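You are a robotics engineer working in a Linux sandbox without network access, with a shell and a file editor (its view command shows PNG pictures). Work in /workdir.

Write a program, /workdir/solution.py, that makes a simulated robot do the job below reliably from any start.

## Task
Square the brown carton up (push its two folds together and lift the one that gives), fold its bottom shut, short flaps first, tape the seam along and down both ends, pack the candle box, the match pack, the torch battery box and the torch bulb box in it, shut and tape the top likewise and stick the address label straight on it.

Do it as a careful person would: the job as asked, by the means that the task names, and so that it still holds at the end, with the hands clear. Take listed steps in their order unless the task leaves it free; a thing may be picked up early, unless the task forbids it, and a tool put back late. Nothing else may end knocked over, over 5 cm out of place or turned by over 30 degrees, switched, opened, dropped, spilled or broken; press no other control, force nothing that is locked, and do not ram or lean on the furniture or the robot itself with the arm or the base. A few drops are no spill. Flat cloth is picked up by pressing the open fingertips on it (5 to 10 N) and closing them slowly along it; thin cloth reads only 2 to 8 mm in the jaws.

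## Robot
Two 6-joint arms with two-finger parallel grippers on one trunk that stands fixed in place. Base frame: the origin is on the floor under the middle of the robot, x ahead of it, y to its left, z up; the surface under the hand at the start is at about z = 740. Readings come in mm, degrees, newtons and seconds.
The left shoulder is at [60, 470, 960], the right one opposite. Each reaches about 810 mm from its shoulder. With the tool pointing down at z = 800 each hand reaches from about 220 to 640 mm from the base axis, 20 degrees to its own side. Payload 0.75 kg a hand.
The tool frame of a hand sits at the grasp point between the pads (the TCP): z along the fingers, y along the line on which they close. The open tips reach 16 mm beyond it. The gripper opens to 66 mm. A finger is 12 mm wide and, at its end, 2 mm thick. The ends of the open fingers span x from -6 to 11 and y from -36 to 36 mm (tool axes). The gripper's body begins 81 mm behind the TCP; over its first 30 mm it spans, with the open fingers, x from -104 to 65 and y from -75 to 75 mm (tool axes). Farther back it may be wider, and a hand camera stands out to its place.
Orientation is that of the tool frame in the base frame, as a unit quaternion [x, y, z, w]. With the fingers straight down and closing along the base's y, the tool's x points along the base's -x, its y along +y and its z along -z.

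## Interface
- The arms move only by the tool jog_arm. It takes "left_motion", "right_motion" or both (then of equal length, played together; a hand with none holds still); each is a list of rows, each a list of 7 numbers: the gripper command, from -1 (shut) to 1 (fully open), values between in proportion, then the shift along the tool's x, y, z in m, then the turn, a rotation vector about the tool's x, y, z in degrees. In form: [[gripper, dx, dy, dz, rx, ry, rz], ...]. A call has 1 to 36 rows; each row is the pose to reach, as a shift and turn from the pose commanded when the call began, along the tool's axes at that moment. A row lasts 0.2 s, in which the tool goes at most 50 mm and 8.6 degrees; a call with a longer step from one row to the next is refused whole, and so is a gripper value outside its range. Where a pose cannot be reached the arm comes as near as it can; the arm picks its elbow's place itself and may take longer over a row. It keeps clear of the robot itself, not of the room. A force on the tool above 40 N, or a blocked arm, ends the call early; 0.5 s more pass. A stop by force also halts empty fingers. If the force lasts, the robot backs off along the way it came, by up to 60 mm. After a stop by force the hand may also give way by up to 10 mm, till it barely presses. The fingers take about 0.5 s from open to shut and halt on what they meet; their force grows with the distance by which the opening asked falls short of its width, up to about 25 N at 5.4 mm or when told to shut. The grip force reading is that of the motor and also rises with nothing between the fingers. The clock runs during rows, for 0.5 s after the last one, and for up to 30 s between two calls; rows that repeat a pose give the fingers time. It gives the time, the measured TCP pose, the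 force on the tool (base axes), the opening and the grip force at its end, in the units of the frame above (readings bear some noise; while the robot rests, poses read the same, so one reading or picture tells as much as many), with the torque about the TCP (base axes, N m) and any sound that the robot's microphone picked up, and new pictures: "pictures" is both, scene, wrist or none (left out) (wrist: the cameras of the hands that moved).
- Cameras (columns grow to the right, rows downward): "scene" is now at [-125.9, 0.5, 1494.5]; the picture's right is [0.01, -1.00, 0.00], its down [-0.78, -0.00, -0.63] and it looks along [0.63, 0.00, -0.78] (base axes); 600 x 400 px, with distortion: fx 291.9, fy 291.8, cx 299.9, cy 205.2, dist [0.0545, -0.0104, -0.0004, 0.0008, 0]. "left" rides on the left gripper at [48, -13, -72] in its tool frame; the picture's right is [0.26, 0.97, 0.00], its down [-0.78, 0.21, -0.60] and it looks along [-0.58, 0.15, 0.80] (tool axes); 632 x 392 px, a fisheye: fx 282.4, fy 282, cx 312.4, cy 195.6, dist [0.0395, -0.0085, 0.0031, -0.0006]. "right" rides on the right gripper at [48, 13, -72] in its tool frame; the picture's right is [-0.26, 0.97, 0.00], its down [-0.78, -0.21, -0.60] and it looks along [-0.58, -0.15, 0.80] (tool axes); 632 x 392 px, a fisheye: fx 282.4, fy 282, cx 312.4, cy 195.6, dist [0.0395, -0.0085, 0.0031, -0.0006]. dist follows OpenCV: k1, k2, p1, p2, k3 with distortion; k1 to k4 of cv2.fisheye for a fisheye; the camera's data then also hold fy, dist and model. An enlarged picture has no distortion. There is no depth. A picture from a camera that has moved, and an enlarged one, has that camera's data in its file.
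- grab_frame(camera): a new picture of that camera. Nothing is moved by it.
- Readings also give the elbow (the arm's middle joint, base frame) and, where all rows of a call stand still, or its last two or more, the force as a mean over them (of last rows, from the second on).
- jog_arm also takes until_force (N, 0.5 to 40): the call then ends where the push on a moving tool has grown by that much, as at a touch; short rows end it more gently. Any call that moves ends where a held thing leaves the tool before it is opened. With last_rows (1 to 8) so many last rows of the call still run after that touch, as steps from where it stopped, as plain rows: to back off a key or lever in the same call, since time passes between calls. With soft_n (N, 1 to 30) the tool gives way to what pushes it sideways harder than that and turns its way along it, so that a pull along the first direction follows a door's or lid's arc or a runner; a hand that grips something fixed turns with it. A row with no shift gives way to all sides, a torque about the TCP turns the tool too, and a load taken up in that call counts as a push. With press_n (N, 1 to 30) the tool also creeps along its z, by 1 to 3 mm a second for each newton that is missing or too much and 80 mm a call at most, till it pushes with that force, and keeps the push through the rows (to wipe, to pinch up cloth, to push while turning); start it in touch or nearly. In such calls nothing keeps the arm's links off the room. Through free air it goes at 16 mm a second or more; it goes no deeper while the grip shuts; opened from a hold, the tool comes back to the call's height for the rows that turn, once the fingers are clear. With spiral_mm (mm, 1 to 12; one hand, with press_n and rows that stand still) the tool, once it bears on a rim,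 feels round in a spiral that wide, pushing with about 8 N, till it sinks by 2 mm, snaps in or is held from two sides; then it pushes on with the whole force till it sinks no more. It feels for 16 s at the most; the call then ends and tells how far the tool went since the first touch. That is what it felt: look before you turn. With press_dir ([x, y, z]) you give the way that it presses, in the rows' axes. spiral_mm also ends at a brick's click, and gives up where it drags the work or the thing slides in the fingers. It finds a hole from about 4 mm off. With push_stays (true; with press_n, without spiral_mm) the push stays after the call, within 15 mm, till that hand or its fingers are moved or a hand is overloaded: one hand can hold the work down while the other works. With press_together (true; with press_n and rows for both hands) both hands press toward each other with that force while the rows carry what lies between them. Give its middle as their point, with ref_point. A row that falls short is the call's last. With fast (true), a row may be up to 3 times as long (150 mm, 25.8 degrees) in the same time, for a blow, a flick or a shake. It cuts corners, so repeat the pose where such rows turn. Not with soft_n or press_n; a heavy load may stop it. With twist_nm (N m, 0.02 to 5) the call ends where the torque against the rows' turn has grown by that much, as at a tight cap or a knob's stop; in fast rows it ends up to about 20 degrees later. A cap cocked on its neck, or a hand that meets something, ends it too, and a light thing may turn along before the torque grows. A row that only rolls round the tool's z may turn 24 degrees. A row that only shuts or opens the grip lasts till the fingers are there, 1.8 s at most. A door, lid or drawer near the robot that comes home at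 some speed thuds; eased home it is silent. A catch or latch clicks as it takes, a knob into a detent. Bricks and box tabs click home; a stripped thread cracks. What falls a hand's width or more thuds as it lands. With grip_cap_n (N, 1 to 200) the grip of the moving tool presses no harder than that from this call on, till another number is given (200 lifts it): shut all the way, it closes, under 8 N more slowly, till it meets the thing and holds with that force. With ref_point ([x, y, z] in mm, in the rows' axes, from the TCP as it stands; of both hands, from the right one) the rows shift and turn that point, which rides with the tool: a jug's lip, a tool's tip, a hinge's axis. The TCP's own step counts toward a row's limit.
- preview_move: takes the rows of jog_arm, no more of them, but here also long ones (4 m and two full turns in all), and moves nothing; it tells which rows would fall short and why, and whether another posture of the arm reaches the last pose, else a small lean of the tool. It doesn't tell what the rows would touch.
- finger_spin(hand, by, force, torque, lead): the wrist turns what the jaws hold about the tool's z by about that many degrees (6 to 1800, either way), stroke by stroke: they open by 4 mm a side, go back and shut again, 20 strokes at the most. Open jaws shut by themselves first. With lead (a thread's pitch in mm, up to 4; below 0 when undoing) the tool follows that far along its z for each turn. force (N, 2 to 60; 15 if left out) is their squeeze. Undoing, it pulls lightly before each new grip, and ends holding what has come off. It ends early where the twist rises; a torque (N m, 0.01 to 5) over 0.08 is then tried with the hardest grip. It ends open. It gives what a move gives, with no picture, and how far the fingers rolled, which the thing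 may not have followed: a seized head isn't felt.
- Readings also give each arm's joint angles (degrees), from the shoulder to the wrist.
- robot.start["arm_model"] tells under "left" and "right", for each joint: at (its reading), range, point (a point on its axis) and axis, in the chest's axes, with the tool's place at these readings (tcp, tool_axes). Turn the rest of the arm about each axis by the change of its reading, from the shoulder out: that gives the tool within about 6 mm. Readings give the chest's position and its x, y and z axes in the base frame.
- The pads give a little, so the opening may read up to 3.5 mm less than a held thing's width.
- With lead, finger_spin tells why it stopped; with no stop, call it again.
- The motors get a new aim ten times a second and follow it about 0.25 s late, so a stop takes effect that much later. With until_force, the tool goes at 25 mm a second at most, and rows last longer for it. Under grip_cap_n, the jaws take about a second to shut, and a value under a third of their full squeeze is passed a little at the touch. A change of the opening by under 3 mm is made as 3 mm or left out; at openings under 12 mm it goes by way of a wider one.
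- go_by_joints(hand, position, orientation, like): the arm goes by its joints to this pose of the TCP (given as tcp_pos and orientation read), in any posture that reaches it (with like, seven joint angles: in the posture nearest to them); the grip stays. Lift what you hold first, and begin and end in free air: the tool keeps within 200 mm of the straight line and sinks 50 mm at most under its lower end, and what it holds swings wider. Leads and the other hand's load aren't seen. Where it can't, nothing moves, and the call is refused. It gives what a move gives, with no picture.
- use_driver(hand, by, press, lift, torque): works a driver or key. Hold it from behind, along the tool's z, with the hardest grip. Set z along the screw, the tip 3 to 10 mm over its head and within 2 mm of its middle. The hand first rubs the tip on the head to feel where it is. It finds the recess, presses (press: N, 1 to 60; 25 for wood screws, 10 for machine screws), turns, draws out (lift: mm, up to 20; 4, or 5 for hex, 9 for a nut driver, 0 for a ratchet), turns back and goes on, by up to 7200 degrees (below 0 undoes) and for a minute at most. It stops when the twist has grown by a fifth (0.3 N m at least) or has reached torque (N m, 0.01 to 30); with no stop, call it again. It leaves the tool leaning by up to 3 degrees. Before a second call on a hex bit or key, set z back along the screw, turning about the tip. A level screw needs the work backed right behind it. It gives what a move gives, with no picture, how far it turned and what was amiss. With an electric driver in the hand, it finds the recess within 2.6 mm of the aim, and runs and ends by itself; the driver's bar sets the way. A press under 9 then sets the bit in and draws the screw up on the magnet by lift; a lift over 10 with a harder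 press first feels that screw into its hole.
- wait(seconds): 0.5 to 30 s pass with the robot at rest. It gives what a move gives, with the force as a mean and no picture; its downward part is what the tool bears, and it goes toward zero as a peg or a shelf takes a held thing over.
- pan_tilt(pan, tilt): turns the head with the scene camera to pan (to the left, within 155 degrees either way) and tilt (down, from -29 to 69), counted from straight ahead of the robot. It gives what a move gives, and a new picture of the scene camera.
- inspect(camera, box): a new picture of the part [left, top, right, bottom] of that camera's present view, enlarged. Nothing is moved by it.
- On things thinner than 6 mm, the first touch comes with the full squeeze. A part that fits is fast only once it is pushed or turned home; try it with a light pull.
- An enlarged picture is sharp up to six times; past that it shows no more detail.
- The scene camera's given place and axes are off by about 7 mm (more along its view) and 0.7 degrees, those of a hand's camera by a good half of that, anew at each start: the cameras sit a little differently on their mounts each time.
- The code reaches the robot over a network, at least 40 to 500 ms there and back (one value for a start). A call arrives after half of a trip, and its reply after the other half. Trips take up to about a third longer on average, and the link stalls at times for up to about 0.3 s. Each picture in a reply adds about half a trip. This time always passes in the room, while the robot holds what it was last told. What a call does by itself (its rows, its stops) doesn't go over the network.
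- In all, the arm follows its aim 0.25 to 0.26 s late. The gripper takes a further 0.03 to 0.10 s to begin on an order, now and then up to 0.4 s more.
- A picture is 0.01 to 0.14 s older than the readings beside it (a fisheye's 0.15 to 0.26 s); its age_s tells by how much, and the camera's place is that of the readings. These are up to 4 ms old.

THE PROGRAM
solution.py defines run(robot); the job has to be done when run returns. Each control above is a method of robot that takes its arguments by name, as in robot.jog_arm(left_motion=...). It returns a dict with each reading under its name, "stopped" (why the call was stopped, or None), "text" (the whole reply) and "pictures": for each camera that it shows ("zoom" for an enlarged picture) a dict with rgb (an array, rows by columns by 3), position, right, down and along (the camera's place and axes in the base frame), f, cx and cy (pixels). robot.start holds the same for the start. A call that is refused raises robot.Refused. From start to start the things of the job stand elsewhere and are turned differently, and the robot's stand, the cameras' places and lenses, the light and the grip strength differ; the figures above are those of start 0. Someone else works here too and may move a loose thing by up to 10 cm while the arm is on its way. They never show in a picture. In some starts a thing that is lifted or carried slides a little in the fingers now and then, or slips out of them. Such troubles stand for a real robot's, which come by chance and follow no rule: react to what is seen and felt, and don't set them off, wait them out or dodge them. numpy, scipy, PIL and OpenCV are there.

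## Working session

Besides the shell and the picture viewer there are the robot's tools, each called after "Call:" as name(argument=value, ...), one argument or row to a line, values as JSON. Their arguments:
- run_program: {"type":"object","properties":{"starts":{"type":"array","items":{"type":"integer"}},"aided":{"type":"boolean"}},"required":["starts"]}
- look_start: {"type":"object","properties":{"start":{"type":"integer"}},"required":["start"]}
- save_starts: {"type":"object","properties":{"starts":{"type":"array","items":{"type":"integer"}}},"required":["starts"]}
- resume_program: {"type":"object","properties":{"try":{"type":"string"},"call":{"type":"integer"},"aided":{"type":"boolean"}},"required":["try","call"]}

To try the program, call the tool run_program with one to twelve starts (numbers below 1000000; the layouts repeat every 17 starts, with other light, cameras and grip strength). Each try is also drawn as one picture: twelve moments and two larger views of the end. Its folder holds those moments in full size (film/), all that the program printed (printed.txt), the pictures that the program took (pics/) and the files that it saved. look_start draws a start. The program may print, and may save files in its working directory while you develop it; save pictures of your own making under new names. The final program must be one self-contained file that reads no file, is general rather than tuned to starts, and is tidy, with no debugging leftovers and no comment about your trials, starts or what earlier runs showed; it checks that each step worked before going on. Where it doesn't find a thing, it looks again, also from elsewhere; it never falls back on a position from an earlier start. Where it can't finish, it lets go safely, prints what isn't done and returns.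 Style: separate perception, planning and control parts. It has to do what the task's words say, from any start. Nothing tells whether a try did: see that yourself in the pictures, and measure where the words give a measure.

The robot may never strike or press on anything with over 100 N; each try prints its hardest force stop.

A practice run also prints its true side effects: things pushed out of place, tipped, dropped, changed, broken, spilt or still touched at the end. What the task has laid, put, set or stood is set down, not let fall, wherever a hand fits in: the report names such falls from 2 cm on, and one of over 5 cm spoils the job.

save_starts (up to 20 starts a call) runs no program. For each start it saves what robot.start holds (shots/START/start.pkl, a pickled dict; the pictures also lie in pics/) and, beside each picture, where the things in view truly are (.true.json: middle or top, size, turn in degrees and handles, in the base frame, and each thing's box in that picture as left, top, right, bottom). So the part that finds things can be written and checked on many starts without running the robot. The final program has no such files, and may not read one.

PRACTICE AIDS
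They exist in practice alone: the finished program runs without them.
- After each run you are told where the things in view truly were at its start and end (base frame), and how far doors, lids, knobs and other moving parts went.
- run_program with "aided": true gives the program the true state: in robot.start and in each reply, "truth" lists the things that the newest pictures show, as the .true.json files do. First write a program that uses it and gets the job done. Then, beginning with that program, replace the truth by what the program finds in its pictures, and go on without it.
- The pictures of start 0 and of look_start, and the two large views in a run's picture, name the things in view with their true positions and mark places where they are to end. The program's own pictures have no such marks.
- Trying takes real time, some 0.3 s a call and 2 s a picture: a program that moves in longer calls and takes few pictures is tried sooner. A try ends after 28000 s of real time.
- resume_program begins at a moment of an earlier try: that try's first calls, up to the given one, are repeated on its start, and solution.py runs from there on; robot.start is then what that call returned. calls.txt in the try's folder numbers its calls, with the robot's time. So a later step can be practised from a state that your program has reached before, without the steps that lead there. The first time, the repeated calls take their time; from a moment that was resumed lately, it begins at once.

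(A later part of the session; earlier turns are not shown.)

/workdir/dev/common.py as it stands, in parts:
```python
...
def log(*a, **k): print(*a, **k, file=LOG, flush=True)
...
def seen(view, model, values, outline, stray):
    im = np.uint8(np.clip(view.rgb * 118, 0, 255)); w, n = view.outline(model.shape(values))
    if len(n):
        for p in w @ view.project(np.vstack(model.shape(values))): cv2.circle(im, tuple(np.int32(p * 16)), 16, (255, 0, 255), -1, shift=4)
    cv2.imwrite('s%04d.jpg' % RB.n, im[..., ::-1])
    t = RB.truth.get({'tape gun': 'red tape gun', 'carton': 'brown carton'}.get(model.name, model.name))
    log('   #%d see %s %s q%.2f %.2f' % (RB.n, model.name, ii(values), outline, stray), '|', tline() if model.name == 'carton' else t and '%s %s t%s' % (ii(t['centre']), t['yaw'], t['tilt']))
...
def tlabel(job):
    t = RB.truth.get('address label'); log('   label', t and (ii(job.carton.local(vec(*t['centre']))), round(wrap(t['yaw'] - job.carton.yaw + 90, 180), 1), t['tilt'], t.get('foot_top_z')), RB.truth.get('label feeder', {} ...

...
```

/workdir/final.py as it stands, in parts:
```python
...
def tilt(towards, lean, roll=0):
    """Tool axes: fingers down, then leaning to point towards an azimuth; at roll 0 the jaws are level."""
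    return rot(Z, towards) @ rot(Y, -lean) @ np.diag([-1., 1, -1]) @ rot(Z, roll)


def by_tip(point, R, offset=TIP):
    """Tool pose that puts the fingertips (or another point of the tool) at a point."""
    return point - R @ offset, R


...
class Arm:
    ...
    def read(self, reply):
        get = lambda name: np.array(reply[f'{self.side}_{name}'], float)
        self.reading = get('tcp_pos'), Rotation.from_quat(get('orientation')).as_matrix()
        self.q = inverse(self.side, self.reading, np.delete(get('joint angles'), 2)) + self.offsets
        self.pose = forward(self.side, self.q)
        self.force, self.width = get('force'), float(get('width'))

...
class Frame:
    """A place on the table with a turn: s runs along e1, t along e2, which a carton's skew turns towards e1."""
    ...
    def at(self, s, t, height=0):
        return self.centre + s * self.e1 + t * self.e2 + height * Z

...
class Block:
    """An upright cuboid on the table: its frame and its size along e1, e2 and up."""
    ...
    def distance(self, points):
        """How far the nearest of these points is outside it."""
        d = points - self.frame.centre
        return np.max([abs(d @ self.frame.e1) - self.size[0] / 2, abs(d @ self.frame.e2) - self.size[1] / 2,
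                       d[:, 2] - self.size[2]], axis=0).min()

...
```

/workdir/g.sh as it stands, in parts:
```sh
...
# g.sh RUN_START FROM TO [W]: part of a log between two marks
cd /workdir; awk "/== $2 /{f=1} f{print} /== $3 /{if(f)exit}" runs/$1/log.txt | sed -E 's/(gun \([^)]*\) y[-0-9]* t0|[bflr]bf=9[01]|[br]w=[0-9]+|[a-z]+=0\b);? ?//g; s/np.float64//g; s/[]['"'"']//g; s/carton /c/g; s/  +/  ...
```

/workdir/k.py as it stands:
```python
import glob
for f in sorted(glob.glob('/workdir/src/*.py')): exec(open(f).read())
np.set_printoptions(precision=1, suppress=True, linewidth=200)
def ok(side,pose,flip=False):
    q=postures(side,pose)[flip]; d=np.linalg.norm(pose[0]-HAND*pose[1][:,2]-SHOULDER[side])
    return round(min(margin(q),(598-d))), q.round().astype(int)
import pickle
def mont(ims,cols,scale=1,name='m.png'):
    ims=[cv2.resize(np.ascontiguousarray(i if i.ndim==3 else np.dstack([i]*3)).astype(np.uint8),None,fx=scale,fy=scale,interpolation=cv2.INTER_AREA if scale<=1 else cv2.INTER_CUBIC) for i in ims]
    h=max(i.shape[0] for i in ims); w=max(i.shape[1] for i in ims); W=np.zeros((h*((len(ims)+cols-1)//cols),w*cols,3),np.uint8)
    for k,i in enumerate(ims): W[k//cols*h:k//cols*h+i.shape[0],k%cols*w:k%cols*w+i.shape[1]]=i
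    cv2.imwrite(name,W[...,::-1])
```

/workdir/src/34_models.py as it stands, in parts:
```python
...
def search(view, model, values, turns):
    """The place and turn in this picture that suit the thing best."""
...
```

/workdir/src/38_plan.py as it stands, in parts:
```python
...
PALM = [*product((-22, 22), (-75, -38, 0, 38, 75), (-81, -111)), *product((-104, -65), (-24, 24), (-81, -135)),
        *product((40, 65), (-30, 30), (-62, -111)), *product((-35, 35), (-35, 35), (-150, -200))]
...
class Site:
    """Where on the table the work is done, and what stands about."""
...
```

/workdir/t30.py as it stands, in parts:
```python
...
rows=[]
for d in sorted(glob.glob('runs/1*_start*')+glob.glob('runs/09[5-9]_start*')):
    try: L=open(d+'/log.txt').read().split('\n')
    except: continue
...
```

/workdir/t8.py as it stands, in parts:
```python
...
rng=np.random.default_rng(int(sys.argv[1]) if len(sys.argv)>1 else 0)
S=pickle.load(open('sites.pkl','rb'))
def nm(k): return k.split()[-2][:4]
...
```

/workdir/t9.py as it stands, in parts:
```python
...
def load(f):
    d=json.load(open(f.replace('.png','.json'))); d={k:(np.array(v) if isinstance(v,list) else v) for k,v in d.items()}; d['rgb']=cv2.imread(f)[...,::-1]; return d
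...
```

```bash
cd /workdir && cat src/20_control.py src/10_arm.py
```

```text
# ------------------------------------------------------------------- control

ROWS_PER_CALL, ROW_MM, ROW_DEGREES = 36, 48, 8.3
BOX_GRIP, FULL_GRIP = 14, 200   # N
JOINT_FRICTION = 5              # N that the force reading shows while a hand sinks through free air
OUT_OF_REACH = 'out of reach'
PARKED = {'left': (vec(340, 400, 1040), tilt(-20, 25)), 'right': (vec(340, -520, 1040), tilt(10, 25))}


def blend(a, b, share):
    """The pose a share of the way from a to b."""
    turn = Rotation.from_rotvec(rotvec(a[1].T @ b[1]) * share, degrees=True).as_matrix()
    return a[0] + (b[0] - a[0]) * share, a[1] @ turn


def steps_between(a, b, mm, degrees):
    return max(1, int(np.ceil(max(np.linalg.norm(b[0] - a[0]) / mm,
                                  np.linalg.norm(rotvec(a[1].T @ b[1])) / degrees) - 1e-6)))


class Arm:
    """One arm: where it is read to be (reading) and truly is (pose), where it is meant to be (goal)
    and what it was last told (order)."""

    def __init__(self, side, reply):
        self.side = side
        self.offsets = np.zeros(6)      # true joint angles less their readings
        self.read(reply)
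        self.sliding, self.trim = np.zeros(6), np.zeros(6)
        self.goal = self.pose
        self.order = forward(side, self.q + trailing(self.q, self.sliding))
        self.grip = 1. if self.width > 60 else -1.
        self.push = None        # (force, point of the tool) to keep up while moving in contact
        self.lead = np.zeros(3)     # how far the goal is put ahead to make up for a load

    def read(self, reply):
        get = lambda name: np.array(reply[f'{self.side}_{name}'], float)
        self.reading = get('tcp_pos'), Rotation.from_quat(get('orientation')).as_matrix()
        self.q = inverse(self.side, self.reading, np.delete(get('joint angles'), 2)) + self.offsets
        self.pose = forward(self.side, self.q)
        self.force, self.width = get('force'), float(get('width'))

    def correct(self, offsets):
        self.offsets, self.q = self.offsets + offsets, self.q + offsets
        self.goal = self.pose = forward(self.side, self.q)

    def point(self, offset=TIP):
        """Where the fingertips, or another point of the tool, are."""
        return self.pose[0] + self.pose[1] @ offset

    def error(self):
        return self.pose[0] - self.goal[0]

    def orders(self, poses):
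        """Commands that make the joints, which trail them, pass through these poses."""
        q, result = inverse(self.side, self.goal, self.q), []
        for pose in poses:
            before, q = q, inverse(self.side, pose, q)
            self.sliding = np.clip(self.sliding + (q - before) / .15, -1, 1)
            led = q - self.offsets + trailing(q, self.sliding) + self.trim
            if self.push:
                led += giving(self.side, q, *self.push)
            result.append(forward(self.side, np.clip(led, LOWEST - 2, HIGHEST)))
        return result

    def learn(self):
        """After a move through free air: takes what is left of the error into the trim."""
        miss = inverse(self.side, self.goal, self.q) - self.q
        if abs(self.q[4]) < 15:
            miss[[3, 5]] = 0
        self.trim = np.clip(self.trim + .6 * miss, -1.5, 1.5)

    def rest(self):
        """The robot has made the measured pose its command."""
        self.goal, self.order = self.pose, self.reading
        self.sliding = np.zeros(6)

    def swing(self, pose, start=None, count=12):
        """Poses along a straight line to a pose, with the wrist joints turning evenly."""
        q0 = self.q if start is None else start
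        q1, p0 = posture(self.side, pose), forward(self.side, q0)[0]
        shares = np.linspace(0, 1, count + 1)[1:]
        if min(q0[4], q1[4]) < 20:      # the wrist must pass exactly through its straight posture
            return [with_wrist(self.side, p0 + (pose[0] - p0) * k, q0 + (q1 - q0) * k) for k in shares]
        return [(p0 + (pose[0] - p0) * k, forward(self.side, q0 + (q1 - q0) * k)[1]) for k in shares]

    def by_joints(self, *postures):
        """Poses on the way through these joint angles."""
        return [forward(self.side, a + (b - a) * k) for a, b in zip((self.q, *postures), postures)
                for k in np.linspace(0, 1, int(abs(b - a).max() / 5) + 2)[1:]]

    def moved(self, by):
        """The present pose shifted. A wrist that would whirl or come to its end to keep the tool's axes is kept stiff."""
        pose = shifted(self.pose, by)
        q = inverse(self.side, pose, self.q)
        if abs(self.q[4]) > 20 and q[4] * self.q[4] > 0 and abs(q[[3, 5]]).max() < max(168, *abs(self.q[[3, 5]])):
            return pose
        return with_wrist(self.side, pose[0], self.q)

    def way_over(self, pose, height):
        """Poses that rise to a height and swing to above a pose."""
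        up = raised(self.side, self.moved(Z * max(0, height - self.pose[0][2])), height)
        return [up, *self.swing(raised(self.side, pose, height), inverse(self.side, up, self.q))]


class Control:
    """Moves both arms along paths. A waypoint is (position, axes) or (position, axes, grip)."""

    def __init__(self, robot):
        self.robot, self.restoring = robot, False
        self.left, self.right = Arm('left', robot.start), Arm('right', robot.start)

    def other(self, arm):
        return self.right if arm is self.left else self.left

    def call(self, name, **arguments):
        reply = getattr(self.robot, name)(**arguments)
        self.left.read(reply)
        self.right.read(reply)
        return reply

    def send(self, rows, **options):
        """Sends commanded poses, {arm: [(position, axes, grip)]}; returns why they were cut short, or None."""
        count = len(next(iter(rows.values())))
        for first in range(0, count, ROWS_PER_CALL):
            motions = {}
            for arm, poses in rows.items():
                p0, R0 = arm.order
                motions[arm.side + '_motion'] = [
                    [float(x) for x in (grip, *(R0.T @ (p - p0) / 1000), *rotvec(R0.T @ R))]
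                    for p, R, grip in poses[first:first + ROWS_PER_CALL]]
            reply = self.call('jog_arm', **motions, pictures='none', **options)
            for arm, poses in rows.items():
                *arm.order, arm.grip = poses[first:first + ROWS_PER_CALL][-1]
            cut = reply['stopped'] or (OUT_OF_REACH if 'short by' in reply['text'] else None)
            if cut or 'press_n' in options:
                for arm in rows:
                    arm.rest()
            if reply['stopped'] and len(rows) == 1:
                self.restore(self.other(*rows))
            if cut:
                return cut
        return None

    def restore(self, arm):
        """A stop also makes the idle arm's measured pose its command; it is given back its own, and so its push."""
        order, arm.order = (*arm.order, arm.grip), arm.reading
        if not self.restoring:
            self.restoring = True
            try:
                self.send(self.sample({arm: [order]}, {arm: arm.order}, ROW_MM, ROW_DEGREES))
            finally:
                self.restoring = False

    @staticmethod
    def sample(paths, starts, mm, degrees):
        """Divides paths of equally many waypoints into steps that the arms take together."""
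        result, now = {arm: [] for arm in paths}, {arm: (*starts[arm], arm.grip) for arm in paths}
        for waypoints in zip(*paths.values()):
            count = max(steps_between(now[arm], to, mm, degrees) for arm, to in zip(paths, waypoints))
            for arm, to in zip(paths, waypoints):
                grip = to[2] if len(to) > 2 else now[arm][2]
                result[arm] += [(*blend(now[arm], to, (k + 1) / count), grip) for k in range(count)]
                now[arm] = (to[0], to[1], grip)
        return result

    def move(self, paths, speed=25, turn=6, free=True, pause=0, **options):
        """Follows {arm: waypoints} at so many mm and degrees a row. In free air (free) the arms' trim
        is learnt; otherwise it is kept, and a goal inside a thing presses on it like a spring."""
        if free:
            for arm in paths:
                arm.goal, arm.push, arm.lead = arm.pose, None, np.zeros(3)
        wanted = self.sample(paths, {arm: arm.goal for arm in paths}, speed, turn)
        orders = {arm: [(*order, step[2]) for order, step in zip(arm.orders(steps), steps)]
                  for arm, steps in wanted.items()}
        rows = self.sample(orders, {arm: arm.order for arm in paths}, ROW_MM, ROW_DEGREES)
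        for arm, steps in wanted.items():
            arm.goal = steps[-1][:2]
        cut = self.send({arm: poses + poses[-1:] * pause for arm, poses in rows.items()}, **options)
        if cut and 'left the tool' in cut and not any(f'{arm.side} hand' in cut for arm in paths):
            arm, steps = next(iter(wanted.items()))     # only a flap has stirred in the idle hand
            done = np.argmin([np.linalg.norm(step[0] - arm.pose[0]) for step in steps])
            return self.move({arm: steps[done:] for arm, steps in wanted.items()}, speed, turn, free, pause, **options)
        if free and not cut:
            for arm in paths:
                arm.learn()
        return cut

    def approach(self, paths, within=2.5, **options):
        """Moves through free air and corrects until the arms are at the last waypoints; returns whether they came near."""
        for round_ in range(4):
            cut = self.move(paths, **options)
            paths = {arm: path[-1:] for arm, path in paths.items()}
            miss = max(np.linalg.norm(arm.pose[0] - path[0][0]) for arm, path in paths.items())
            if cut or miss < within or (round_ == 0 and miss > 35):
                break
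        return miss < within + 12

    def reach(self, paths, **options):
        if not self.approach(paths, **options):
            raise Failed('an arm did not get to its place')

    def go(self, paths, **options):
        """A move that must not be cut short."""
        cut = self.move(paths, **options)
        if cut:
            raise Failed(f'a move was cut short: {cut}')

    def travel(self, arm, pose, height, grip=None):
        """Rises to a height, swings over and comes down to a pose, unless the hand is about there."""
        grip = arm.grip if grip is None else grip
        if steps_between(arm.pose, pose, 25, 15) == 1:
            self.go({arm: [(*pose[:2], grip)]})
            return
        up, *over = arm.way_over(pose, height)
        cut = self.move({arm: [up, *[(*step, grip) for step in over], pose[:2]]}, speed=35, turn=8)
        if cut == OUT_OF_REACH:     # as when the wrist has lagged near its straight posture
            cut = self.move({arm: [(*step[:2], grip) for step in (*arm.swing(over[-1]), pose)]})
        if cut:
            raise Failed(f'a move was cut short: {cut}')
        if abs(arm.trim[:3]).max() > .7:
            self.settle(arm)

    @staticmethod
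    def is_parked(arm):
        return np.linalg.norm(arm.pose[0] - PARKED[arm.side][0]) < 30

    def park(self, *arms, height=1040):
        """Takes hands out of the way and out of the head camera's view."""
        for arm in arms:
            if not self.is_parked(arm):
                self.travel(arm, PARKED[arm.side], height)

    def lift_off(self, arm, by):
        """Ends a push and withdraws."""
        self.go({arm: [arm.moved(by)]}, speed=15)

    def track(self, poses, staying=None, **options):
        """Moves {arm: pose} against a load, leading each arm by what it has lagged so far; another may renew its push."""
        paths = {staying: [staying.goal]} if staying else {}
        for arm, pose in poses.items():
            arm.lead = np.clip(.4 * arm.lead - .6 * arm.error(), -14, 14)
            paths[arm] = [shifted(pose, arm.lead)]
        self.go(paths, free=False, **options)

    def shift(self, arm, by, **options):
        return self.move({arm: [shifted(arm.goal, by)]}, **options)

    def grip(self, arm, value, rows=3, **options):
        for _ in range(3):
            if not self.send({arm: [(*arm.order, value)] * rows}, **options):
                break

    def press(self, arm, force, limit=30):
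        """Lowers the fingertips in small steps until they bear on something, and leans on it with this force."""
        unloaded, lag = max(arm.force[2], JOINT_FRICTION), 0
        for _ in range(limit // 2 + 4):
            before = arm.point()[2]
            self.go({arm: [shifted(arm.goal, Z * -2)]}, free=False)
            lag = max(0, lag + 1.75 - max(0, before - arm.point()[2]))
            if lag > 6 or arm.force[2] > unloaded + 6:
                log('      press', _, '%.1f' % lag, ii(arm.point()), ii(arm.error()), ii(arm.force))
                arm.goal = arm.pose
                return self.lean(arm, force)
        raise Failed(f'the {arm.side} fingers met nothing to press on')

    def lean(self, arm, force):
        arm.push = -force * Z, TIP
        self.go({arm: [arm.goal]}, free=False); arms('lean %d' % force, arm)

    def settle(self, arm):
        """In free air: renews the robot's command, which a press of its own or a row that falls short leaves unknown."""
        order = forward(arm.side, inverse(arm.side, arm.goal, arm.q) - arm.offsets + trailing(arm.q, arm.sliding)); log('  settle', arm.side, ii(arm.trim * 10))
        with suppress(self.robot.Refused):
            self.by_joints(arm, order, arm.q)

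    def unwind(self, arm, pose):
        """In free air: takes an arm that has run into a joint's end to a pose in its usual posture."""
        self.by_joints(arm, pose, posture(arm.side, pose))

    def by_joints(self, arm, pose, like):
        self.call('go_by_joints', hand=arm.side, position=pose[0].tolist(),
                  orientation=Rotation.from_matrix(pose[1]).as_quat().tolist(), like=np.insert(like, 2, 0).tolist())
        arm.order, arm.goal, arm.trim = pose, arm.pose, np.zeros(6)

    def pinch(self, arm):
        """Shuts the jaws; returns whether they hold card."""
        self.grip(arm, -1, 5, grip_cap_n=FULL_GRIP); arms('pinch', arm)
        return 1 < arm.width < 9

    def creep(self, arm, direction, limit, offset=TIP, step=3, stall=4.5):
        """Steps along a direction until a point of the tool lags its goal; returns whether it did."""
        lag, before = 0, arm.point(offset) @ direction
        for _ in range(int((limit + stall) / step) + 1):
            if self.shift(arm, direction * step, free=False):
                return True
            now = arm.point(offset) @ direction
            lag, before = max(0, lag + .87 * step - (now - before)), now
            if lag > stall:
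                return True
        return False


# ----------------------------------------------------------------- arm model

SHOULDER = {'left': vec(60, 470, 960), 'right': vec(60, -470, 960)}
MIRROR = {'left': vec(-1, 1, 1, -1, 1, -1), 'right': np.ones(6)}
UPPER_ARM, FOREARM, HAND, CRANK = 305.85, 300., 199.7, 11.22
ARM_REACH = 592.        # from the shoulder to the wrist
LOWEST = vec(-175, -104, 20, -175, -105, -175)
HIGHEST = vec(175, 70, 178, 175, 126, 175)
STIFFNESS = vec(65, 400, 340, 16, 56, 16)      # N m for a radian between command and joint


def forward(side, q):
    """Tool pose at these joint angles."""
    q = q * MIRROR[side]
    waist = rot(Z, q[0])
    forearm = waist @ rot(Y, q[1] + q[2])
    R = forearm @ rot(Z, q[3]) @ rot(Y, q[4]) @ rot(Z, q[5])
    elbow = SHOULDER[side] + waist @ rot(Y, q[1] + CRANK) @ Z * UPPER_ARM
    return elbow + forearm[:, 2] * FOREARM + R[:, 2] * HAND, R


def postures(side, pose):
    """Joint angles of the two wrist postures that give a pose; a pose too far off is taken at full stretch."""
    d = pose[0] - HAND * pose[1][:, 2] - SHOULDER[side]
    c = (d @ d - UPPER_ARM ** 2 - FOREARM ** 2) / (2 * UPPER_ARM * FOREARM)
    bend = np.degrees(np.arccos(np.clip(c, -1, 1)))
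    lift = np.degrees(np.arctan2(np.hypot(d[0], d[1]), d[2])
                      - np.arctan2(FOREARM * sin(bend), UPPER_ARM + FOREARM * cos(bend)))
    W = (rot(Z, azimuth(d)) @ rot(Y, lift + bend)).T @ pose[1]
    q = vec(azimuth(d), lift - CRANK, bend + CRANK, azimuth(W[:, 2]),
            np.degrees(np.arccos(np.clip(W[2, 2], -1, 1))), azimuth([-W[2, 0], W[2, 1]]))
    flipped = q * (1, 1, 1, 1, -1, 1) + (0, 0, 0, 180, 0, 180)
    return [wrap(x) * MIRROR[side] for x in (q, flipped)]


def posture(side, pose):
    """The posture that leaves the forearm's roll room on both sides."""
    usual, flipped = postures(side, pose)
    return flipped if abs(usual[3]) > 110 and margin(flipped) > 30 else usual


def inverse(side, pose, near):
    """Joint angles for a pose that follow on from the given ones."""
    return min((near + wrap(q - near) for q in postures(side, pose)),
               key=lambda q: (abs(q[[3, 5]]).max() > 182, abs(q - near).sum()))


def with_wrist(side, point, q):
    """The pose at a point with the wrist joints of these angles; the others are a first guess."""
    def pose(angles):
        return forward(side, np.r_[angles, q[3:]])
    return pose(least_squares(lambda angles: pose(angles)[0] - point, q[:3]).x)


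def stretch(side, pose):
    return np.linalg.norm(pose[0] - HAND * pose[1][:, 2] - SHOULDER[side])


def raised(side, pose, height):
    """A pose lifted to a height, leaning as much as the arm needs to reach it there."""
    p, R = pose[0] + Z * max(0, height - pose[0][2]), pose[1]
    for _ in range(15):
        if stretch(side, (p, R)) > ARM_REACH or postures(side, (p, R))[0][4] > HIGHEST[4] - 8:
            R = rot(np.cross(R[:, 2], p - SHOULDER[side]), 2) @ R
    return p, R


def drawn_in(side, pose):
    """A pose shifted towards the shoulder as far as the arm needs to reach it."""
    return shifted(pose, heading(azimuth(SHOULDER[side] - pose[0])) * 1.2 * max(0, stretch(side, pose) - ARM_REACH))


def margin(q):
    """How far the joints are from their ends."""
    return min((q - LOWEST).min(), (HIGHEST - q).min())


def trailing(q, sliding):
    """How far the joints trail their command, from friction (sliding: -1 to 1 a joint) and gravity."""
    elbow = UPPER_ARM * sin(q[1] + CRANK)
    load = (2.26 * elbow + 1.35 * FOREARM * sin(q[1] + q[2])
            + 90 * (sin(q[1] + q[2]) * cos(q[4]) + cos(q[1] + q[2]) * sin(q[4]) * cos(q[3]))) / 1000
    friction = vec(.17, .25 + .7 * abs(load), .45, .18, .2, .17)
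    return sliding * friction + vec(0, -1.23 * load, -.5, 0, 0, 0)


def giving(side, q, force, offset):
    """How far the command must lead the joints for a point of the tool to push with a force."""
    def point(angles):
        p, R = forward(side, angles)
        return p + R @ offset
    levers = np.array([point(q + nudge) - point(q) for nudge in np.eye(6) * .01]) / np.radians(.01)
    return np.degrees(levers @ force / 1000 / STIFFNESS)
```

```bash
cd /workdir && cat > t31.py <<'E'
exec(open('k.py').read())
import re
S=pickle.load(open('sites.pkl','rb'))
def stop(c,roll=-90,lean=38): return by_tip(c.at(-124,0,3),tilt(c.yaw,lean,roll))
dense=np.array([(x,y,z) for x in np.linspace(-104,-22,9) for y in (-24,0,24) for z in (-81,-108,-135)]+PALM,float)
for d in sorted(glob.glob('runs/1*_start*')):
    try: L=open(d+'/log.txt').read().split('\n')
    except: continue
    n=int(d.split('start')[1])%17; table,T=S[n]; l=T['address label']; F=Frame(l['centre'],l['yaw']); fb=Block(Frame(F.at(0,14),F.yaw),(122,146,76))
    if n not in (11,12,13,9,5): continue
    for i,x in enumerate(L):
        if ' lean 5 l' in x and 'down' in L[i+1]:
            m=re.search(r'\| carton \((-?\d+),(-?\d+),\d+\) y(-?\d+)',L[i-2].replace("'",'').replace('[',''))
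            if not m: print(L[i-2]); continue
            c=Frame((int(m[1]),int(m[2])),int(m[3]))
            p=stop(c); pts=p[0]+dense@p[1].T
            print(d[5:],n,'feeder',F.centre[:2],F.yaw,'blank',c.centre[:2],c.yaw,'clear %.0f'%fb.distance(pts),'slid %.0f'%fb.distance(pts+(20,12,0)),x[10:30])
p=stop(Frame((362,-230),-91)); print(p[0]+np.array(PALM)[20:28]@p[1].T)
for n in range(17):
    table,T=S[n]; l=T['address label']; print(n,l['centre'],l['yaw'],T['tape gun']['centre'],T['tape gun']['yaw'],Site(np.float32(table),None).edge)
E
python3 t31.py | cut -c1-200
```

```text
   #119 see carton (343,-211,-75,1,0) q0.99 0.01 | bw=178; carton (351,-211,742) y-76 t0; lw=2; gun (462,-585,769) y13 t0
   #119 see carton (341,-213,-76,1,0) q0.99 0.01 | bw=178; carton (349,-213,742) y-77 t0; lw=2; gun (462,-585,769) y13 t0
   #159 see carton (366,-204,-90,1,0) q0.93 0.01 | bw=178; carton (373,-203,742) y-91 t0; lw=2; gun (462,-585,769) y13 t0
   #120 see carton (343,-207,-91,2,0) q0.91 0.01 | bw=178; carton (340,-210,742) y-93 t0; lw=2; gun (508,-533,769) y-2 t0
   #181 see carton (350,-231,-91,3,0) q0.93 0.01 | bw=178; carton (343,-230,742) y-93 t0; lw=2; gun (404,-663,769) y5 t0
   #157 see carton (366,-216,-92,3,0) q0.96 0.01 | bw=178; carton (363,-216,742) y-92 t0; lw=2; gun (423,-587,769) y21 t0
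   #143 see carton (374,-227,-90,3,0) q0.93 0.01 | bw=178; carton (370,-229,742) y-92 t0; lw=2
   #179 see carton (370,-231,-89,5,0) q0.92 0.01 | bw=178; carton (363,-231,742) y-90 t0; lw=2; gun (404,-663,769) y5 t0
   #222 see carton (364,-220,-89,4,0) q0.89 0.01 | bbf=0; btf=0; bw=178; carton (358,-220,742) y-90 t0; lbf=0; ltf=0; lw=2; gun (404,-663,769) y5 t0
   #284 see carton (362,-207,-89,4,0) q0.94 0.01 | bbf=0; btf=0; bw=178; carton (356,-207,742) y-90 t0; fbf=0; ftf=0; ltf=0; lw=2; gun (404,-663,769) y5 t0
   #328 see carton (363,-207,-93,4,0) q0.90 0.01 | bbf=0; btf=0; bw=178; carton (356,-207,742) y-94 t0; lbf=0; ltf=0; lw=2
   #156 see carton (378,-227,-88,3,0) q0.93 0.01 | bw=178; carton (375,-229,742) y-89 t0; lw=2
   #137 see carton (354,-207,-96,2,0) q0.94 0.01 | bw=178; carton (351,-210,742) y-97 t0; lw=2; gun (508,-533,769) y-2 t0
   #184 see carton (335,-206,-94,2,0) q0.94 0.01 | bbf=0; btf=0; bw=178; carton (333,-209,742) y-95 t0; lw=2; gun (508,-533,769) y-2 t0
   #163 see carton (373,-231,-90,3,0) q0.93 0.01 | bw=178; carton (367,-233,742) y-91 t0; lw=2; gun (404,-663,769) y5 t0
   #141 see carton (349,-206,-95,2,0) q0.91 0.01 | bw=178; carton (346,-209,742) y-96 t0; lw=2; gun (508,-533,769) y-2 t0
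   #166 see carton (369,-230,-90,4,0) q0.93 0.01 | bw=178; carton (362,-230,742) y-91 t0; lw=2; gun (404,-663,769) y5 t0
   #198 see carton (370,-216,-93,4,0) q0.93 0.01 | bbf=0; btf=0; bw=178; carton (364,-216,742) y-95 t0; fbf=0; ftf=0; ltf=0; lw=2
   #243 see carton (362,-206,-92,4,0) q0.92 0.01 | bbf=0; btf=0; bw=178; carton (355,-206,742) y-94 t0; fbf=0; ftf=0; lbf=0; ltf=0; lw=2
   #276 see carton (367,-192,-95,4,0) q0.91 0.01 | bbf=0; btf=0; bw=178; carton (360,-192,742) y-97 t0; fbf=0; ftf=0; lw=2
   #334 see carton (364,-205,-90,4,0) q0.93 0.01 | bbf=0; btf=0; bw=178; carton (357,-205,742) y-92 t0; fbf=0; ftf=0; lbf=0; ltf=0; lw=2
   #366 see carton (367,-194,-94,4,0) q0.92 0.01 | bbf=0; btf=0; bw=178; carton (361,-195,742) y-95 t0; fbf=0; lbf=0; ltf=0; lw=2
   #410 see carton (378,-205,-95,4,0) q0.93 0.01 | bbf=0; btf=0; bw=178; carton (372,-206,742) y-96 t0; fbf=0; ftf=0; lbf=0; ltf=0; lw=2
   #455 see carton (363,-219,-91,4,0) q0.92 0.01 | bbf=0; bw=178; carton (356,-219,742) y-92 t0; fbf=0; ftf=0; lbf=0; ltf=0; lw=2; gun (404,-663,769) y5 t0
   #492 see carton (364,-211,-95,3,0) q0.92 0.01 | bbf=0; btf=0; bw=178; carton (357,-210,742) y-97 t0; fbf=0; lbf=0; ltf=0; lw=2
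   #546 see carton (363,-208,-90,4,0) q0.92 0.01 | bbf=0; btf=0; bw=178; carton (356,-207,742) y-92 t0; fbf=0; ftf=0; lbf=0; lw=2; gun (404,-663,769) y5 t0
   #592 see carton (361,-207,-92,4,0) q0.92 0.01 | bbf=0; btf=0; bw=178; carton (355,-206,742) y-94 t0; fbf=0; ftf=0; lbf=0; ltf=0; lw=2
   #623 see carton (370,-191,-96,4,0) q0.93 0.01 | bbf=0; btf=0; bw=178; carton (364,-191,742) y-97 t0; fbf=0; ftf=0; lbf=0; ltf=0; lw=2
[[471.4 -67.1 834.2]
 [471.9 -33.8 876.8]
 [472.  -29.3 804.7]
 [472.6   4.  847.2]
 [432.4 -66.4 834.2]
 [432.9 -33.2 876.8]
 [433.  -28.6 804.7]
 [433.6   4.7 847.2]]Traceback (most recent call last):
  File "/workdir/t31.py", line 20, in <module>
    table,T=S[n]; l=T['address label']; print(n,l['centre'],l['yaw'],T['tape gun']['centre'],T['tape gun']['yaw'],Site(np.float32(table),None).edge)
                                                                     ~^^^^^^^^^^^^
KeyError: 'tape gun'
```

```bash
cd /workdir && sed -i "s/m=re.search(r'\\\\| carton /m=re.search(r'; carton /; s/T\['tape gun'\]\['centre'\],T\['tape gun'\]\['yaw'\]/[(v['centre'],v['yaw']) for k,v in T.items() if 'gun' in k or 'carton' in k]/" t31.py && python3 t31.py | cut -c1-200
```

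```text
100_start11 11 feeder [440. 162.] -94.0 blank [ 351. -211.] -76 clear 60 slid 47 5 l p(311,-85,749) e
101_start11 11 feeder [440. 162.] -94.0 blank [ 349. -213.] -77 clear 62 slid 49 5 l p(310,-86,749) e
102_start11 11 feeder [440. 162.] -94.0 blank [ 373. -203.] -91 clear 46 slid 32 5 l p(373,-72,749) e
102_start12 12 feeder [504. 223.] -83.0 blank [ 340. -210.] -93 clear 76 slid 76 5 l p(349,-76,754) e
102_start13 13 feeder [485.  50.] -90.0 blank [ 343. -230.] -93 clear 10 slid 7 5 l p(357,-100,757) 
102_start5 5 feeder [506.  84.] -74.0 blank [ 363. -216.] -92 clear 10 slid 10 5 l p(373,-84,755) e
102_start9 9 feeder [535.  50.] -90.0 blank [ 370. -229.] -92 clear 10 slid 6 5 l p(379,-96,756) e
104_start30 13 feeder [485.  50.] -90.0 blank [ 363. -231.] -90 clear 10 slid 5 5 l p(372,-98,758) e
104_start30 13 feeder [485.  50.] -90.0 blank [ 358. -220.] -90 clear 6 slid -6 5 l p(365,-88,758) e
104_start30 13 feeder [485.  50.] -90.0 blank [ 356. -207.] -90 clear -7 slid -11 5 l p(363,-73,757) e
104_start30 13 feeder [485.  50.] -90.0 blank [ 356. -207.] -94 clear -2 slid -11 5 l p(373,-76,757) e
105_start26 9 feeder [535.  50.] -90.0 blank [ 375. -229.] -89 clear 10 slid 2 5 l p(375,-95,754) e
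105_start29 12 feeder [504. 223.] -83.0 blank [ 351. -210.] -97 clear 83 slid 76 5 l p(369,-76,762) e
105_start29 12 feeder [504. 223.] -83.0 blank [ 333. -209.] -95 clear 76 slid 76 5 l p(349,-76,755) e
105_start30 13 feeder [485.  50.] -90.0 blank [ 367. -233.] -91 clear 10 slid 8 5 l p(377,-100,755) 
108_start46 12 feeder [504. 223.] -83.0 blank [ 346. -209.] -96 clear 80 slid 76 5 l p(364,-76,760) e
108_start47 13 feeder [485.  50.] -90.0 blank [ 362. -230.] -91 clear 10 slid 5 5 l p(372,-97,757) e
108_start47 13 feeder [485.  50.] -90.0 blank [ 364. -216.] -95 clear 7 slid -6 5 l p(382,-84,757) e
108_start47 13 feeder [485.  50.] -90.0 blank [ 355. -206.] -94 clear -3 slid -11 5 l p(372,-75,757) e
108_start47 13 feeder [485.  50.] -90.0 blank [ 360. -192.] -97 clear -11 slid -11 5 l p(384,-61,757) e
108_start47 13 feeder [485.  50.] -90.0 blank [ 357. -205.] -92 clear -6 slid -11 5 l p(370,-75,757) e
108_start47 13 feeder [485.  50.] -90.0 blank [ 361. -195.] -95 clear -11 slid -11 5 l p(381,-64,757) e
108_start47 13 feeder [485.  50.] -90.0 blank [ 372. -206.] -96 clear -2 slid -18 5 l p(395,-75,757) e
108_start47 13 feeder [485.  50.] -90.0 blank [ 356. -219.] -92 clear 8 slid -5 5 l p(368,-89,757) e
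108_start47 13 feeder [485.  50.] -90.0 blank [ 357. -210.] -97 clear 3 slid -10 5 l p(381,-79,757) e
108_start47 13 feeder [485.  50.] -90.0 blank [ 356. -207.] -92 clear -4 slid -11 5 l p(368,-76,757) e
108_start47 13 feeder [485.  50.] -90.0 blank [ 355. -206.] -94 clear -3 slid -11 5 l p(371,-76,757) e
108_start47 13 feeder [485.  50.] -90.0 blank [ 364. -191.] -97 clear -11 slid -14 5 l p(388,-61,757) e
[[471.4 -67.1 834.2]
 [471.9 -33.8 876.8]
 [472.  -29.3 804.7]
 [472.6   4.  847.2]
 [432.4 -66.4 834.2]
 [432.9 -33.2 876.8]
 [433.  -28.6 804.7]
 [433.6   4.7 847.2]]
0 [535.0, 50.0, 815.0] -90.0 [([440.0, -270.0, 742.0], -90.0)] 227
1 [517.0, 196.0, 815.0] -67.0 [] 244
2 [573.0, 160.0, 815.0] -67.0 [([360.0, -188.0, 742.0], -84.0)] 269
3 [535.0, 50.0, 815.0] -90.0 [([440.0, -270.0, 742.0], -90.0)] 245
4 [535.0, 0.0, 815.0] -90.0 [([454.0, -713.0, 769.0], 5.0)] 253
5 [506.0, 84.0, 815.0] -74.0 [([780.0, -315.0, 873.0], -79.0)] 224
6 [612.0, 143.0, 815.0] -96.0 [([752.0, -246.0, 873.0], -82.0)] 289
7 [541.0, 89.0, 815.0] -95.0 [([330.0, -265.0, 742.0], -90.0)] 231
8 [518.0, 92.0, 815.0] -68.0 [([386.0, -202.0, 742.0], -76.0)] 235
9 [535.0, 50.0, 815.0] -90.0 [([440.0, -270.0, 742.0], -90.0)] 256
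10 [558.0, 154.0, 815.0] -82.0 [([394.0, -195.0, 742.0], -96.0)] 240
11 [440.0, 162.0, 815.0] -94.0 [([311.0, -217.0, 742.0], -70.0), ([462.0, -585.0, 769.0], 13.0)] 215
12 [504.0, 223.0, 815.0] -83.0 [([402.0, -144.0, 742.0], -60.0)] 220
13 [485.0, 50.0, 815.0] -90.0 [([390.0, -270.0, 742.0], -90.0)] 211
14 [585.0, 50.0, 815.0] -90.0 [] 288
15 [516.0, 227.0, 815.0] -83.0 [([333.0, -149.0, 742.0], -56.0)] 206
16 [622.0, 75.0, 815.0] -72.0 [] 243
```

```bash
cd /workdir && for d in 105_start29 108_start46; do grep -B2 -A14 -m1 "lean 5 l" runs/$d/log.txt | sed -E 's/np.float64//g; s/\| bw.*carton/| carton/' | cut -c1-150; done; grep -h -B1 "lean 5 l" runs/10[2-8]*/log.txt | grep press | awk '{print $2,$3,$4,$6}' | tr '\n' ';'; cat src/33_calibrate.py
```

```text
   #137 see carton (354,-207,-96,2,0) q0.94 0.01 | carton (351,-210,742) y-97 t0; lw=2; gun (508,-533,769) y-2 t0
      press 2 5.1 (366,-86,750) (-1,-2,8) (-6,6,15)
#145 lean 5 l p(369,-76,762) e(0,1,-1) F(-7,4,13) w0.0
down [365.2 -85.4 749.3] [ 324.4 -491.2  749.1]
#146 push l p(369,-75,762) e(0,1,-1) F(-4,5,13) w0.0 | r p(334,-451,777) e(2,-10,0) F(6,-10,-5) w65.9
[268.    2.3   8.8]
#147 more l p(375,-71,762) e(6,6,-1) F(-3,7,15) w0.0 | r p(336,-443,804) e(2,-16,-1) F(-1,-12,-8) w65.9
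[260.7   2.8  36.5]
   #148 see carton (359,-194,-96,4,3) q0.90 0.01 | carton (357,-197,750) y-98 t4; lw=2; gun (508,-533,769) y-2 t0
#149 more l p(381,-67,762) e(12,9,0) F(-2,8,15) w0.0 | r p(336,-439,807) e(1,-19,-1) F(0,-15,-5) w65.9
[255.8   2.6  38.6]
   #150 see carton (363,-191,-97,5,3) q0.91 0.01 | carton (361,-194,750) y-99 t4; lw=2
#151 more l p(386,-64,762) e(17,12,0) F(0,8,17) w0.0 | r p(338,-433,808) e(3,-20,-1) F(1,-16,-4) w65.9
[250.   4.  40.]
   #152 see carton (367,-184,-98,5,3) q0.92 0.01 | carton (365,-187,751) y-99 t5; lw=2
#153 more l p(389,-63,763) e(20,13,1) F(-1,10,15) w0.0 | r p(340,-426,810) e(3,-20,-2) F(-4,-16,-7) w65.9
[243.1   4.2  42. ]
   #141 see carton (349,-206,-95,2,0) q0.91 0.01 | carton (346,-209,742) y-96 t0; lw=2; gun (508,-533,769) y-2 t0
      press 4 7.4 (361,-86,748) (2,-4,10) (-4,6,11)
#151 lean 5 l p(364,-76,760) e(0,0,-1) F(0,1,6) w0.0
down [360.4 -86.  747. ] [ 325.1 -490.7  750.8]
#152 push l p(366,-74,760) e(2,2,-1) F(-1,1,10) w0.0 | r p(335,-451,777) e(3,-11,0) F(6,-11,-4) w66.0
[269.1   3.9   9.1]
#153 more l p(373,-70,759) e(9,7,-1) F(-1,6,12) w0.0 | r p(335,-444,805) e(2,-18,-1) F(0,-13,-7) w66.0
[262.2   2.8  36.5]
   #154 see carton (355,-195,-96,4,3) q0.90 0.01 | carton (353,-199,750) y-97 t4; lw=2; gun (508,-533,769) y-2 t0
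#155 more l p(380,-65,760) e(16,11,-1) F(0,7,13) w0.0 | r p(336,-439,807) e(2,-20,-1) F(1,-17,-4) w66.0
[257.2   2.6  38.5]
   #156 see carton (360,-191,-97,4,3) q0.89 0.01 | carton (358,-194,750) y-98 t4; lw=2
#157 more l p(382,-64,760) e(18,12,-1) F(0,9,13) w0.0 | r p(338,-436,809) e(4,-24,-1) F(1,-19,-3) w66.0
[253.5   5.5  40.5]
   #158 see carton (361,-191,-97,15,-1) q0.93 0.01 | carton (360,-194,742) y-98 t0; lw=13
#159 arc 73 l p(383,-63,759) e(19,13,-1) F(1,5,13) w0.0 | r p(352,-333,930) e(4,-6,4) F(0,-5,0) w66.0
#160 arc 88 l p(382,-64,759) e(18,13,-2) F(0,7,12) w0.0 | r p(363,-294,936) e(0,0,0) F(-10,-9,14) w65.6
7 5.4 (355,-60,738) (-8,14,12);4 6.9 (346,-149,925) (2,-4,11);9 5.9 (370,-82,736) (-9,15,14);5 7.4 (349,-151,923) (2,-1,11);5 6.9 (339,-152,845) (-1,4,13);6 5.7 (346,-86,742) (-8,13,12);4 6.8 (349,-149,929) (1,-2,12);5 7.2 (354,-110,745) (-8,13,10);4 6.9 (356,-144,933) (2,-5,14);5 6.4 (370,-94,743) (-8,13,9);3 6.1 (356,-143,931) (0,1,12);6 7.2 (340,-111,741) (-7,13,12);3 6.7 (359,-148,930) (2,-3,13);5 6.5 (376,-106,743) (-11,15,13);3 6.9 (356,-141,932) (3,-6,14);8 6.4 (372,-106,739) (-8,14,13);5 7.6 (357,-149,927) (0,-1,12);8 6.4 (358,-84,740) (-7,11,12);7 5.7 (376,-105,740) (-10,14,12);3 6.7 (346,-148,927) (1,-2,12);6 5.3 (347,-115,743) (-8,13,11);4 6.6 (364,-139,931) (3,-4,13);4 6.8 (418,-71,931) (2,0,12);7 6.8 (352,-85,740) (-4,8,10);4 6.8 (394,-142,926) (-3,5,12);3 6.4 (386,-142,927) (2,-4,11);4 5.2 (369,-108,745) (-8,14,12);4 6.9 (362,-98,745) (-10,16,13);3 4.5 (361,-83,745) (-9,15,12);4 6.6 (370,-86,745) (-9,11,11);3 6.9 (353,-144,934) (3,-5,15);6 6.7 (373,-81,743) (-9,14,13);3 6.7 (342,-150,932) (-1,1,16);4 6.8 (357,-141,853) (0,-2,12);6 4.2 (347,-38,740) (-6,10,11);3 6.4 (351,-146,927) (3,-6,11);5 7.7 (350,-147,848) (-1,1,13);7 7.2 (368,-107,740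) (-9,16,13);3 6.7 (354,-144,929) (1,-1,11);5 6.5 (357,-144,850) (2,0,13);9 6.7 (376,-106,738) (-11,16,13);4 7.0 (356,-147,926) (2,-3,12);8 6.3 (361,-86,739) (-7,11,13);6 6.8 (355,-83,741) (-4,6,7);3 6.3 (416,-118,928) (0,0,12);7 7.2 (340,-115,741) (-7,12,11);5 7.1 (365,-142,930) (3,-3,13);5 6.7 (357,-142,850) (-2,2,12);6 6.7 (359,-92,740) (-7,10,10);3 6.4 (352,-145,927) (1,-2,11);6 6.6 (351,-148,848) (-1,6,15);5 6.3 (373,-105,742) (-6,9,8);3 6.9 (357,-145,931) (0,0,12);7 4.2 (358,-60,739) (-8,14,13);4 6.9 (349,-148,926) (2,-2,12);4 6.8 (345,-147,847) (2,-2,10);2 5.1 (366,-86,750) (-6,6,15);5 6.8 (345,-86,743) (-7,12,11);4 7.1 (358,-142,930) (2,-2,12);5 7.5 (358,-143,851) (1,-3,12);6 6.5 (374,-110,743) (-7,11,9);4 6.8 (359,-144,930) (2,-5,15);7 3.5 (379,-93,738) (-8,13,11);8 6.9 (358,-84,739) (-6,10,11);6 4.3 (358,-62,739) (-7,12,11);5 7.3 (354,-146,926) (2,-4,12);5 7.0 (343,-149,847) (-1,-1,11);4 7.4 (361,-86,748) (-4,6,11);3 6.8 (350,-147,929) (2,-4,13);4 7.1 (353,-146,850) (2,-5,12);4 6.4 (369,-107,745) (-9,13,9);3 4.9 (379,-93,745) (-9,13,11);4 4.5 (369,-84,744) (-8,12,12);5 7.6 (381,-71,745) (-10,13,14);5 6.8 (368,-84,744) (-8,12,13);5 7.3 (378,-74,744) (-10,13,13);5 7.7 (391,-84,745) (-10,14,12);5 6.7 (366,-99,744) (-7,10,10);4 5.1 (377,-89,744) (-9,14,12);5 6.7 (366,-86,744) (-13,15,18);4 5.6 (368,-86,745) (-9,13,12);5 6.7 (384,-70,745) (-11,13,12);5 3.2 (350,-36,740) (-5,11,12);3 6.7 (351,-146,927) (0,0,11);4 6.2 (343,-150,848) (-2,4,12);7 6.8 (379,-104,738) (-9,13,11);4 6.8 (349,-148,926) (2,-4,11);8 7.5 (358,-86,739) (-7,12,14);4 6.7 (355,-145,926) (2,-2,11);6 7.4 (355,-148,848) (-1,0,12);5 4.9 (342,-109,743) (-8,16,12);4 7.1 (360,-143,931) (2,-4,13);6 6.1 (354,-85,739) (-5,10,9);4 6.8 (350,-144,927) (0,-5,12);3 6.2 (340,-150,849) (-1,0,10);

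# --------------------------------------------------- perception: calibration

FINGER_END = np.array([(x, y, z) for z, xs, ys in ((15, (-1, 8), (33, 34.8)), (-10, (-10, 12), (35.5, 45)))
                       for x in xs for y in ys])


def finger_ends(pose):
    return [pose[0] + (FINGER_END * (1, sign, 1)) @ pose[1].T for sign in (-1, 1)]


def end_of(mask, direction, depth):
    """The middle and the number of a mask's last pixels in a direction."""
    pixels = np.argwhere(mask)[:, ::-1]
    along = pixels @ direction
    last = pixels[along > along.max() - depth]
    return last.mean(axis=0), len(last)


def find_fingertips(view, pose):
    """Pixels of the open fingers' tips, {finger: pixel}, for those that stand out against their background."""
    grey, fingers, scale = view.grey(), finger_ends(pose), view.pixels_per_mm(pose[0])
    shift, _ = Fit(view, lambda _: fingers, grey, ~grey).slide(None)
    found = {}
    for index, finger in enumerate(fingers):
        finger = finger + view.axes[:, :2] @ shift / scale
        tip, model = view.project(finger[:4].mean(axis=0)), view.cover([finger]) > 0
        direction = unit(tip - view.project(finger[4:].mean(axis=0)))
        window = cv2.circle(np.zeros(grey.shape, np.uint8), np.int32(tip), int(20 * scale), 1, -1)
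        _, parts = cv2.connectedComponents(window * grey, connectivity=4)
        touched = parts[model & (parts > 0)]
        if len(touched) < 50 or min(*tip, *(grey.shape[::-1] - tip)) < 12 * scale:
            continue
        seen = parts == np.bincount(touched).argmax()
        miss = end_of(seen, direction, 4 * scale)[0] - end_of(model, direction, 4 * scale)[0]
        bulk = end_of(seen, direction, 10 * scale)[1] / end_of(model, direction, 10 * scale)[1]
        if np.linalg.norm(miss) < 10 * scale and .55 < bulk < 1.6:
            found[index] = tip + miss
    return found


def solve_calibration(sightings):
    """The camera's mount error and both arms' joint offsets that explain where the fingertips were seen.
    A sighting is (view, side, joint angles, finger, pixel). Also returns the misses that remain, in mm."""
    spread = np.r_[[.7] * 3, [9] * 3, [.6, .35, .35, 1.5, 1, 1.5] * 2]

    def misses(values):
        result = []
        for view, side, q, finger, pixel in sightings:
            view.place(values[:6])
            tip = finger_ends(forward(side, q + (values[6:12] if side == 'left' else values[12:])))[finger][:4].mean(axis=0)
            result.append((view.project(tip) - pixel) / view.pixels_per_mm(tip))
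        return np.array(result)

    values = least_squares(lambda values: np.r_[misses(values).ravel() / .7, values / spread],
                           np.zeros(18), loss='soft_l1', f_scale=1.5).x
    return values[:6], {'left': values[6:12], 'right': values[12:]}, np.linalg.norm(misses(values), axis=1)
```

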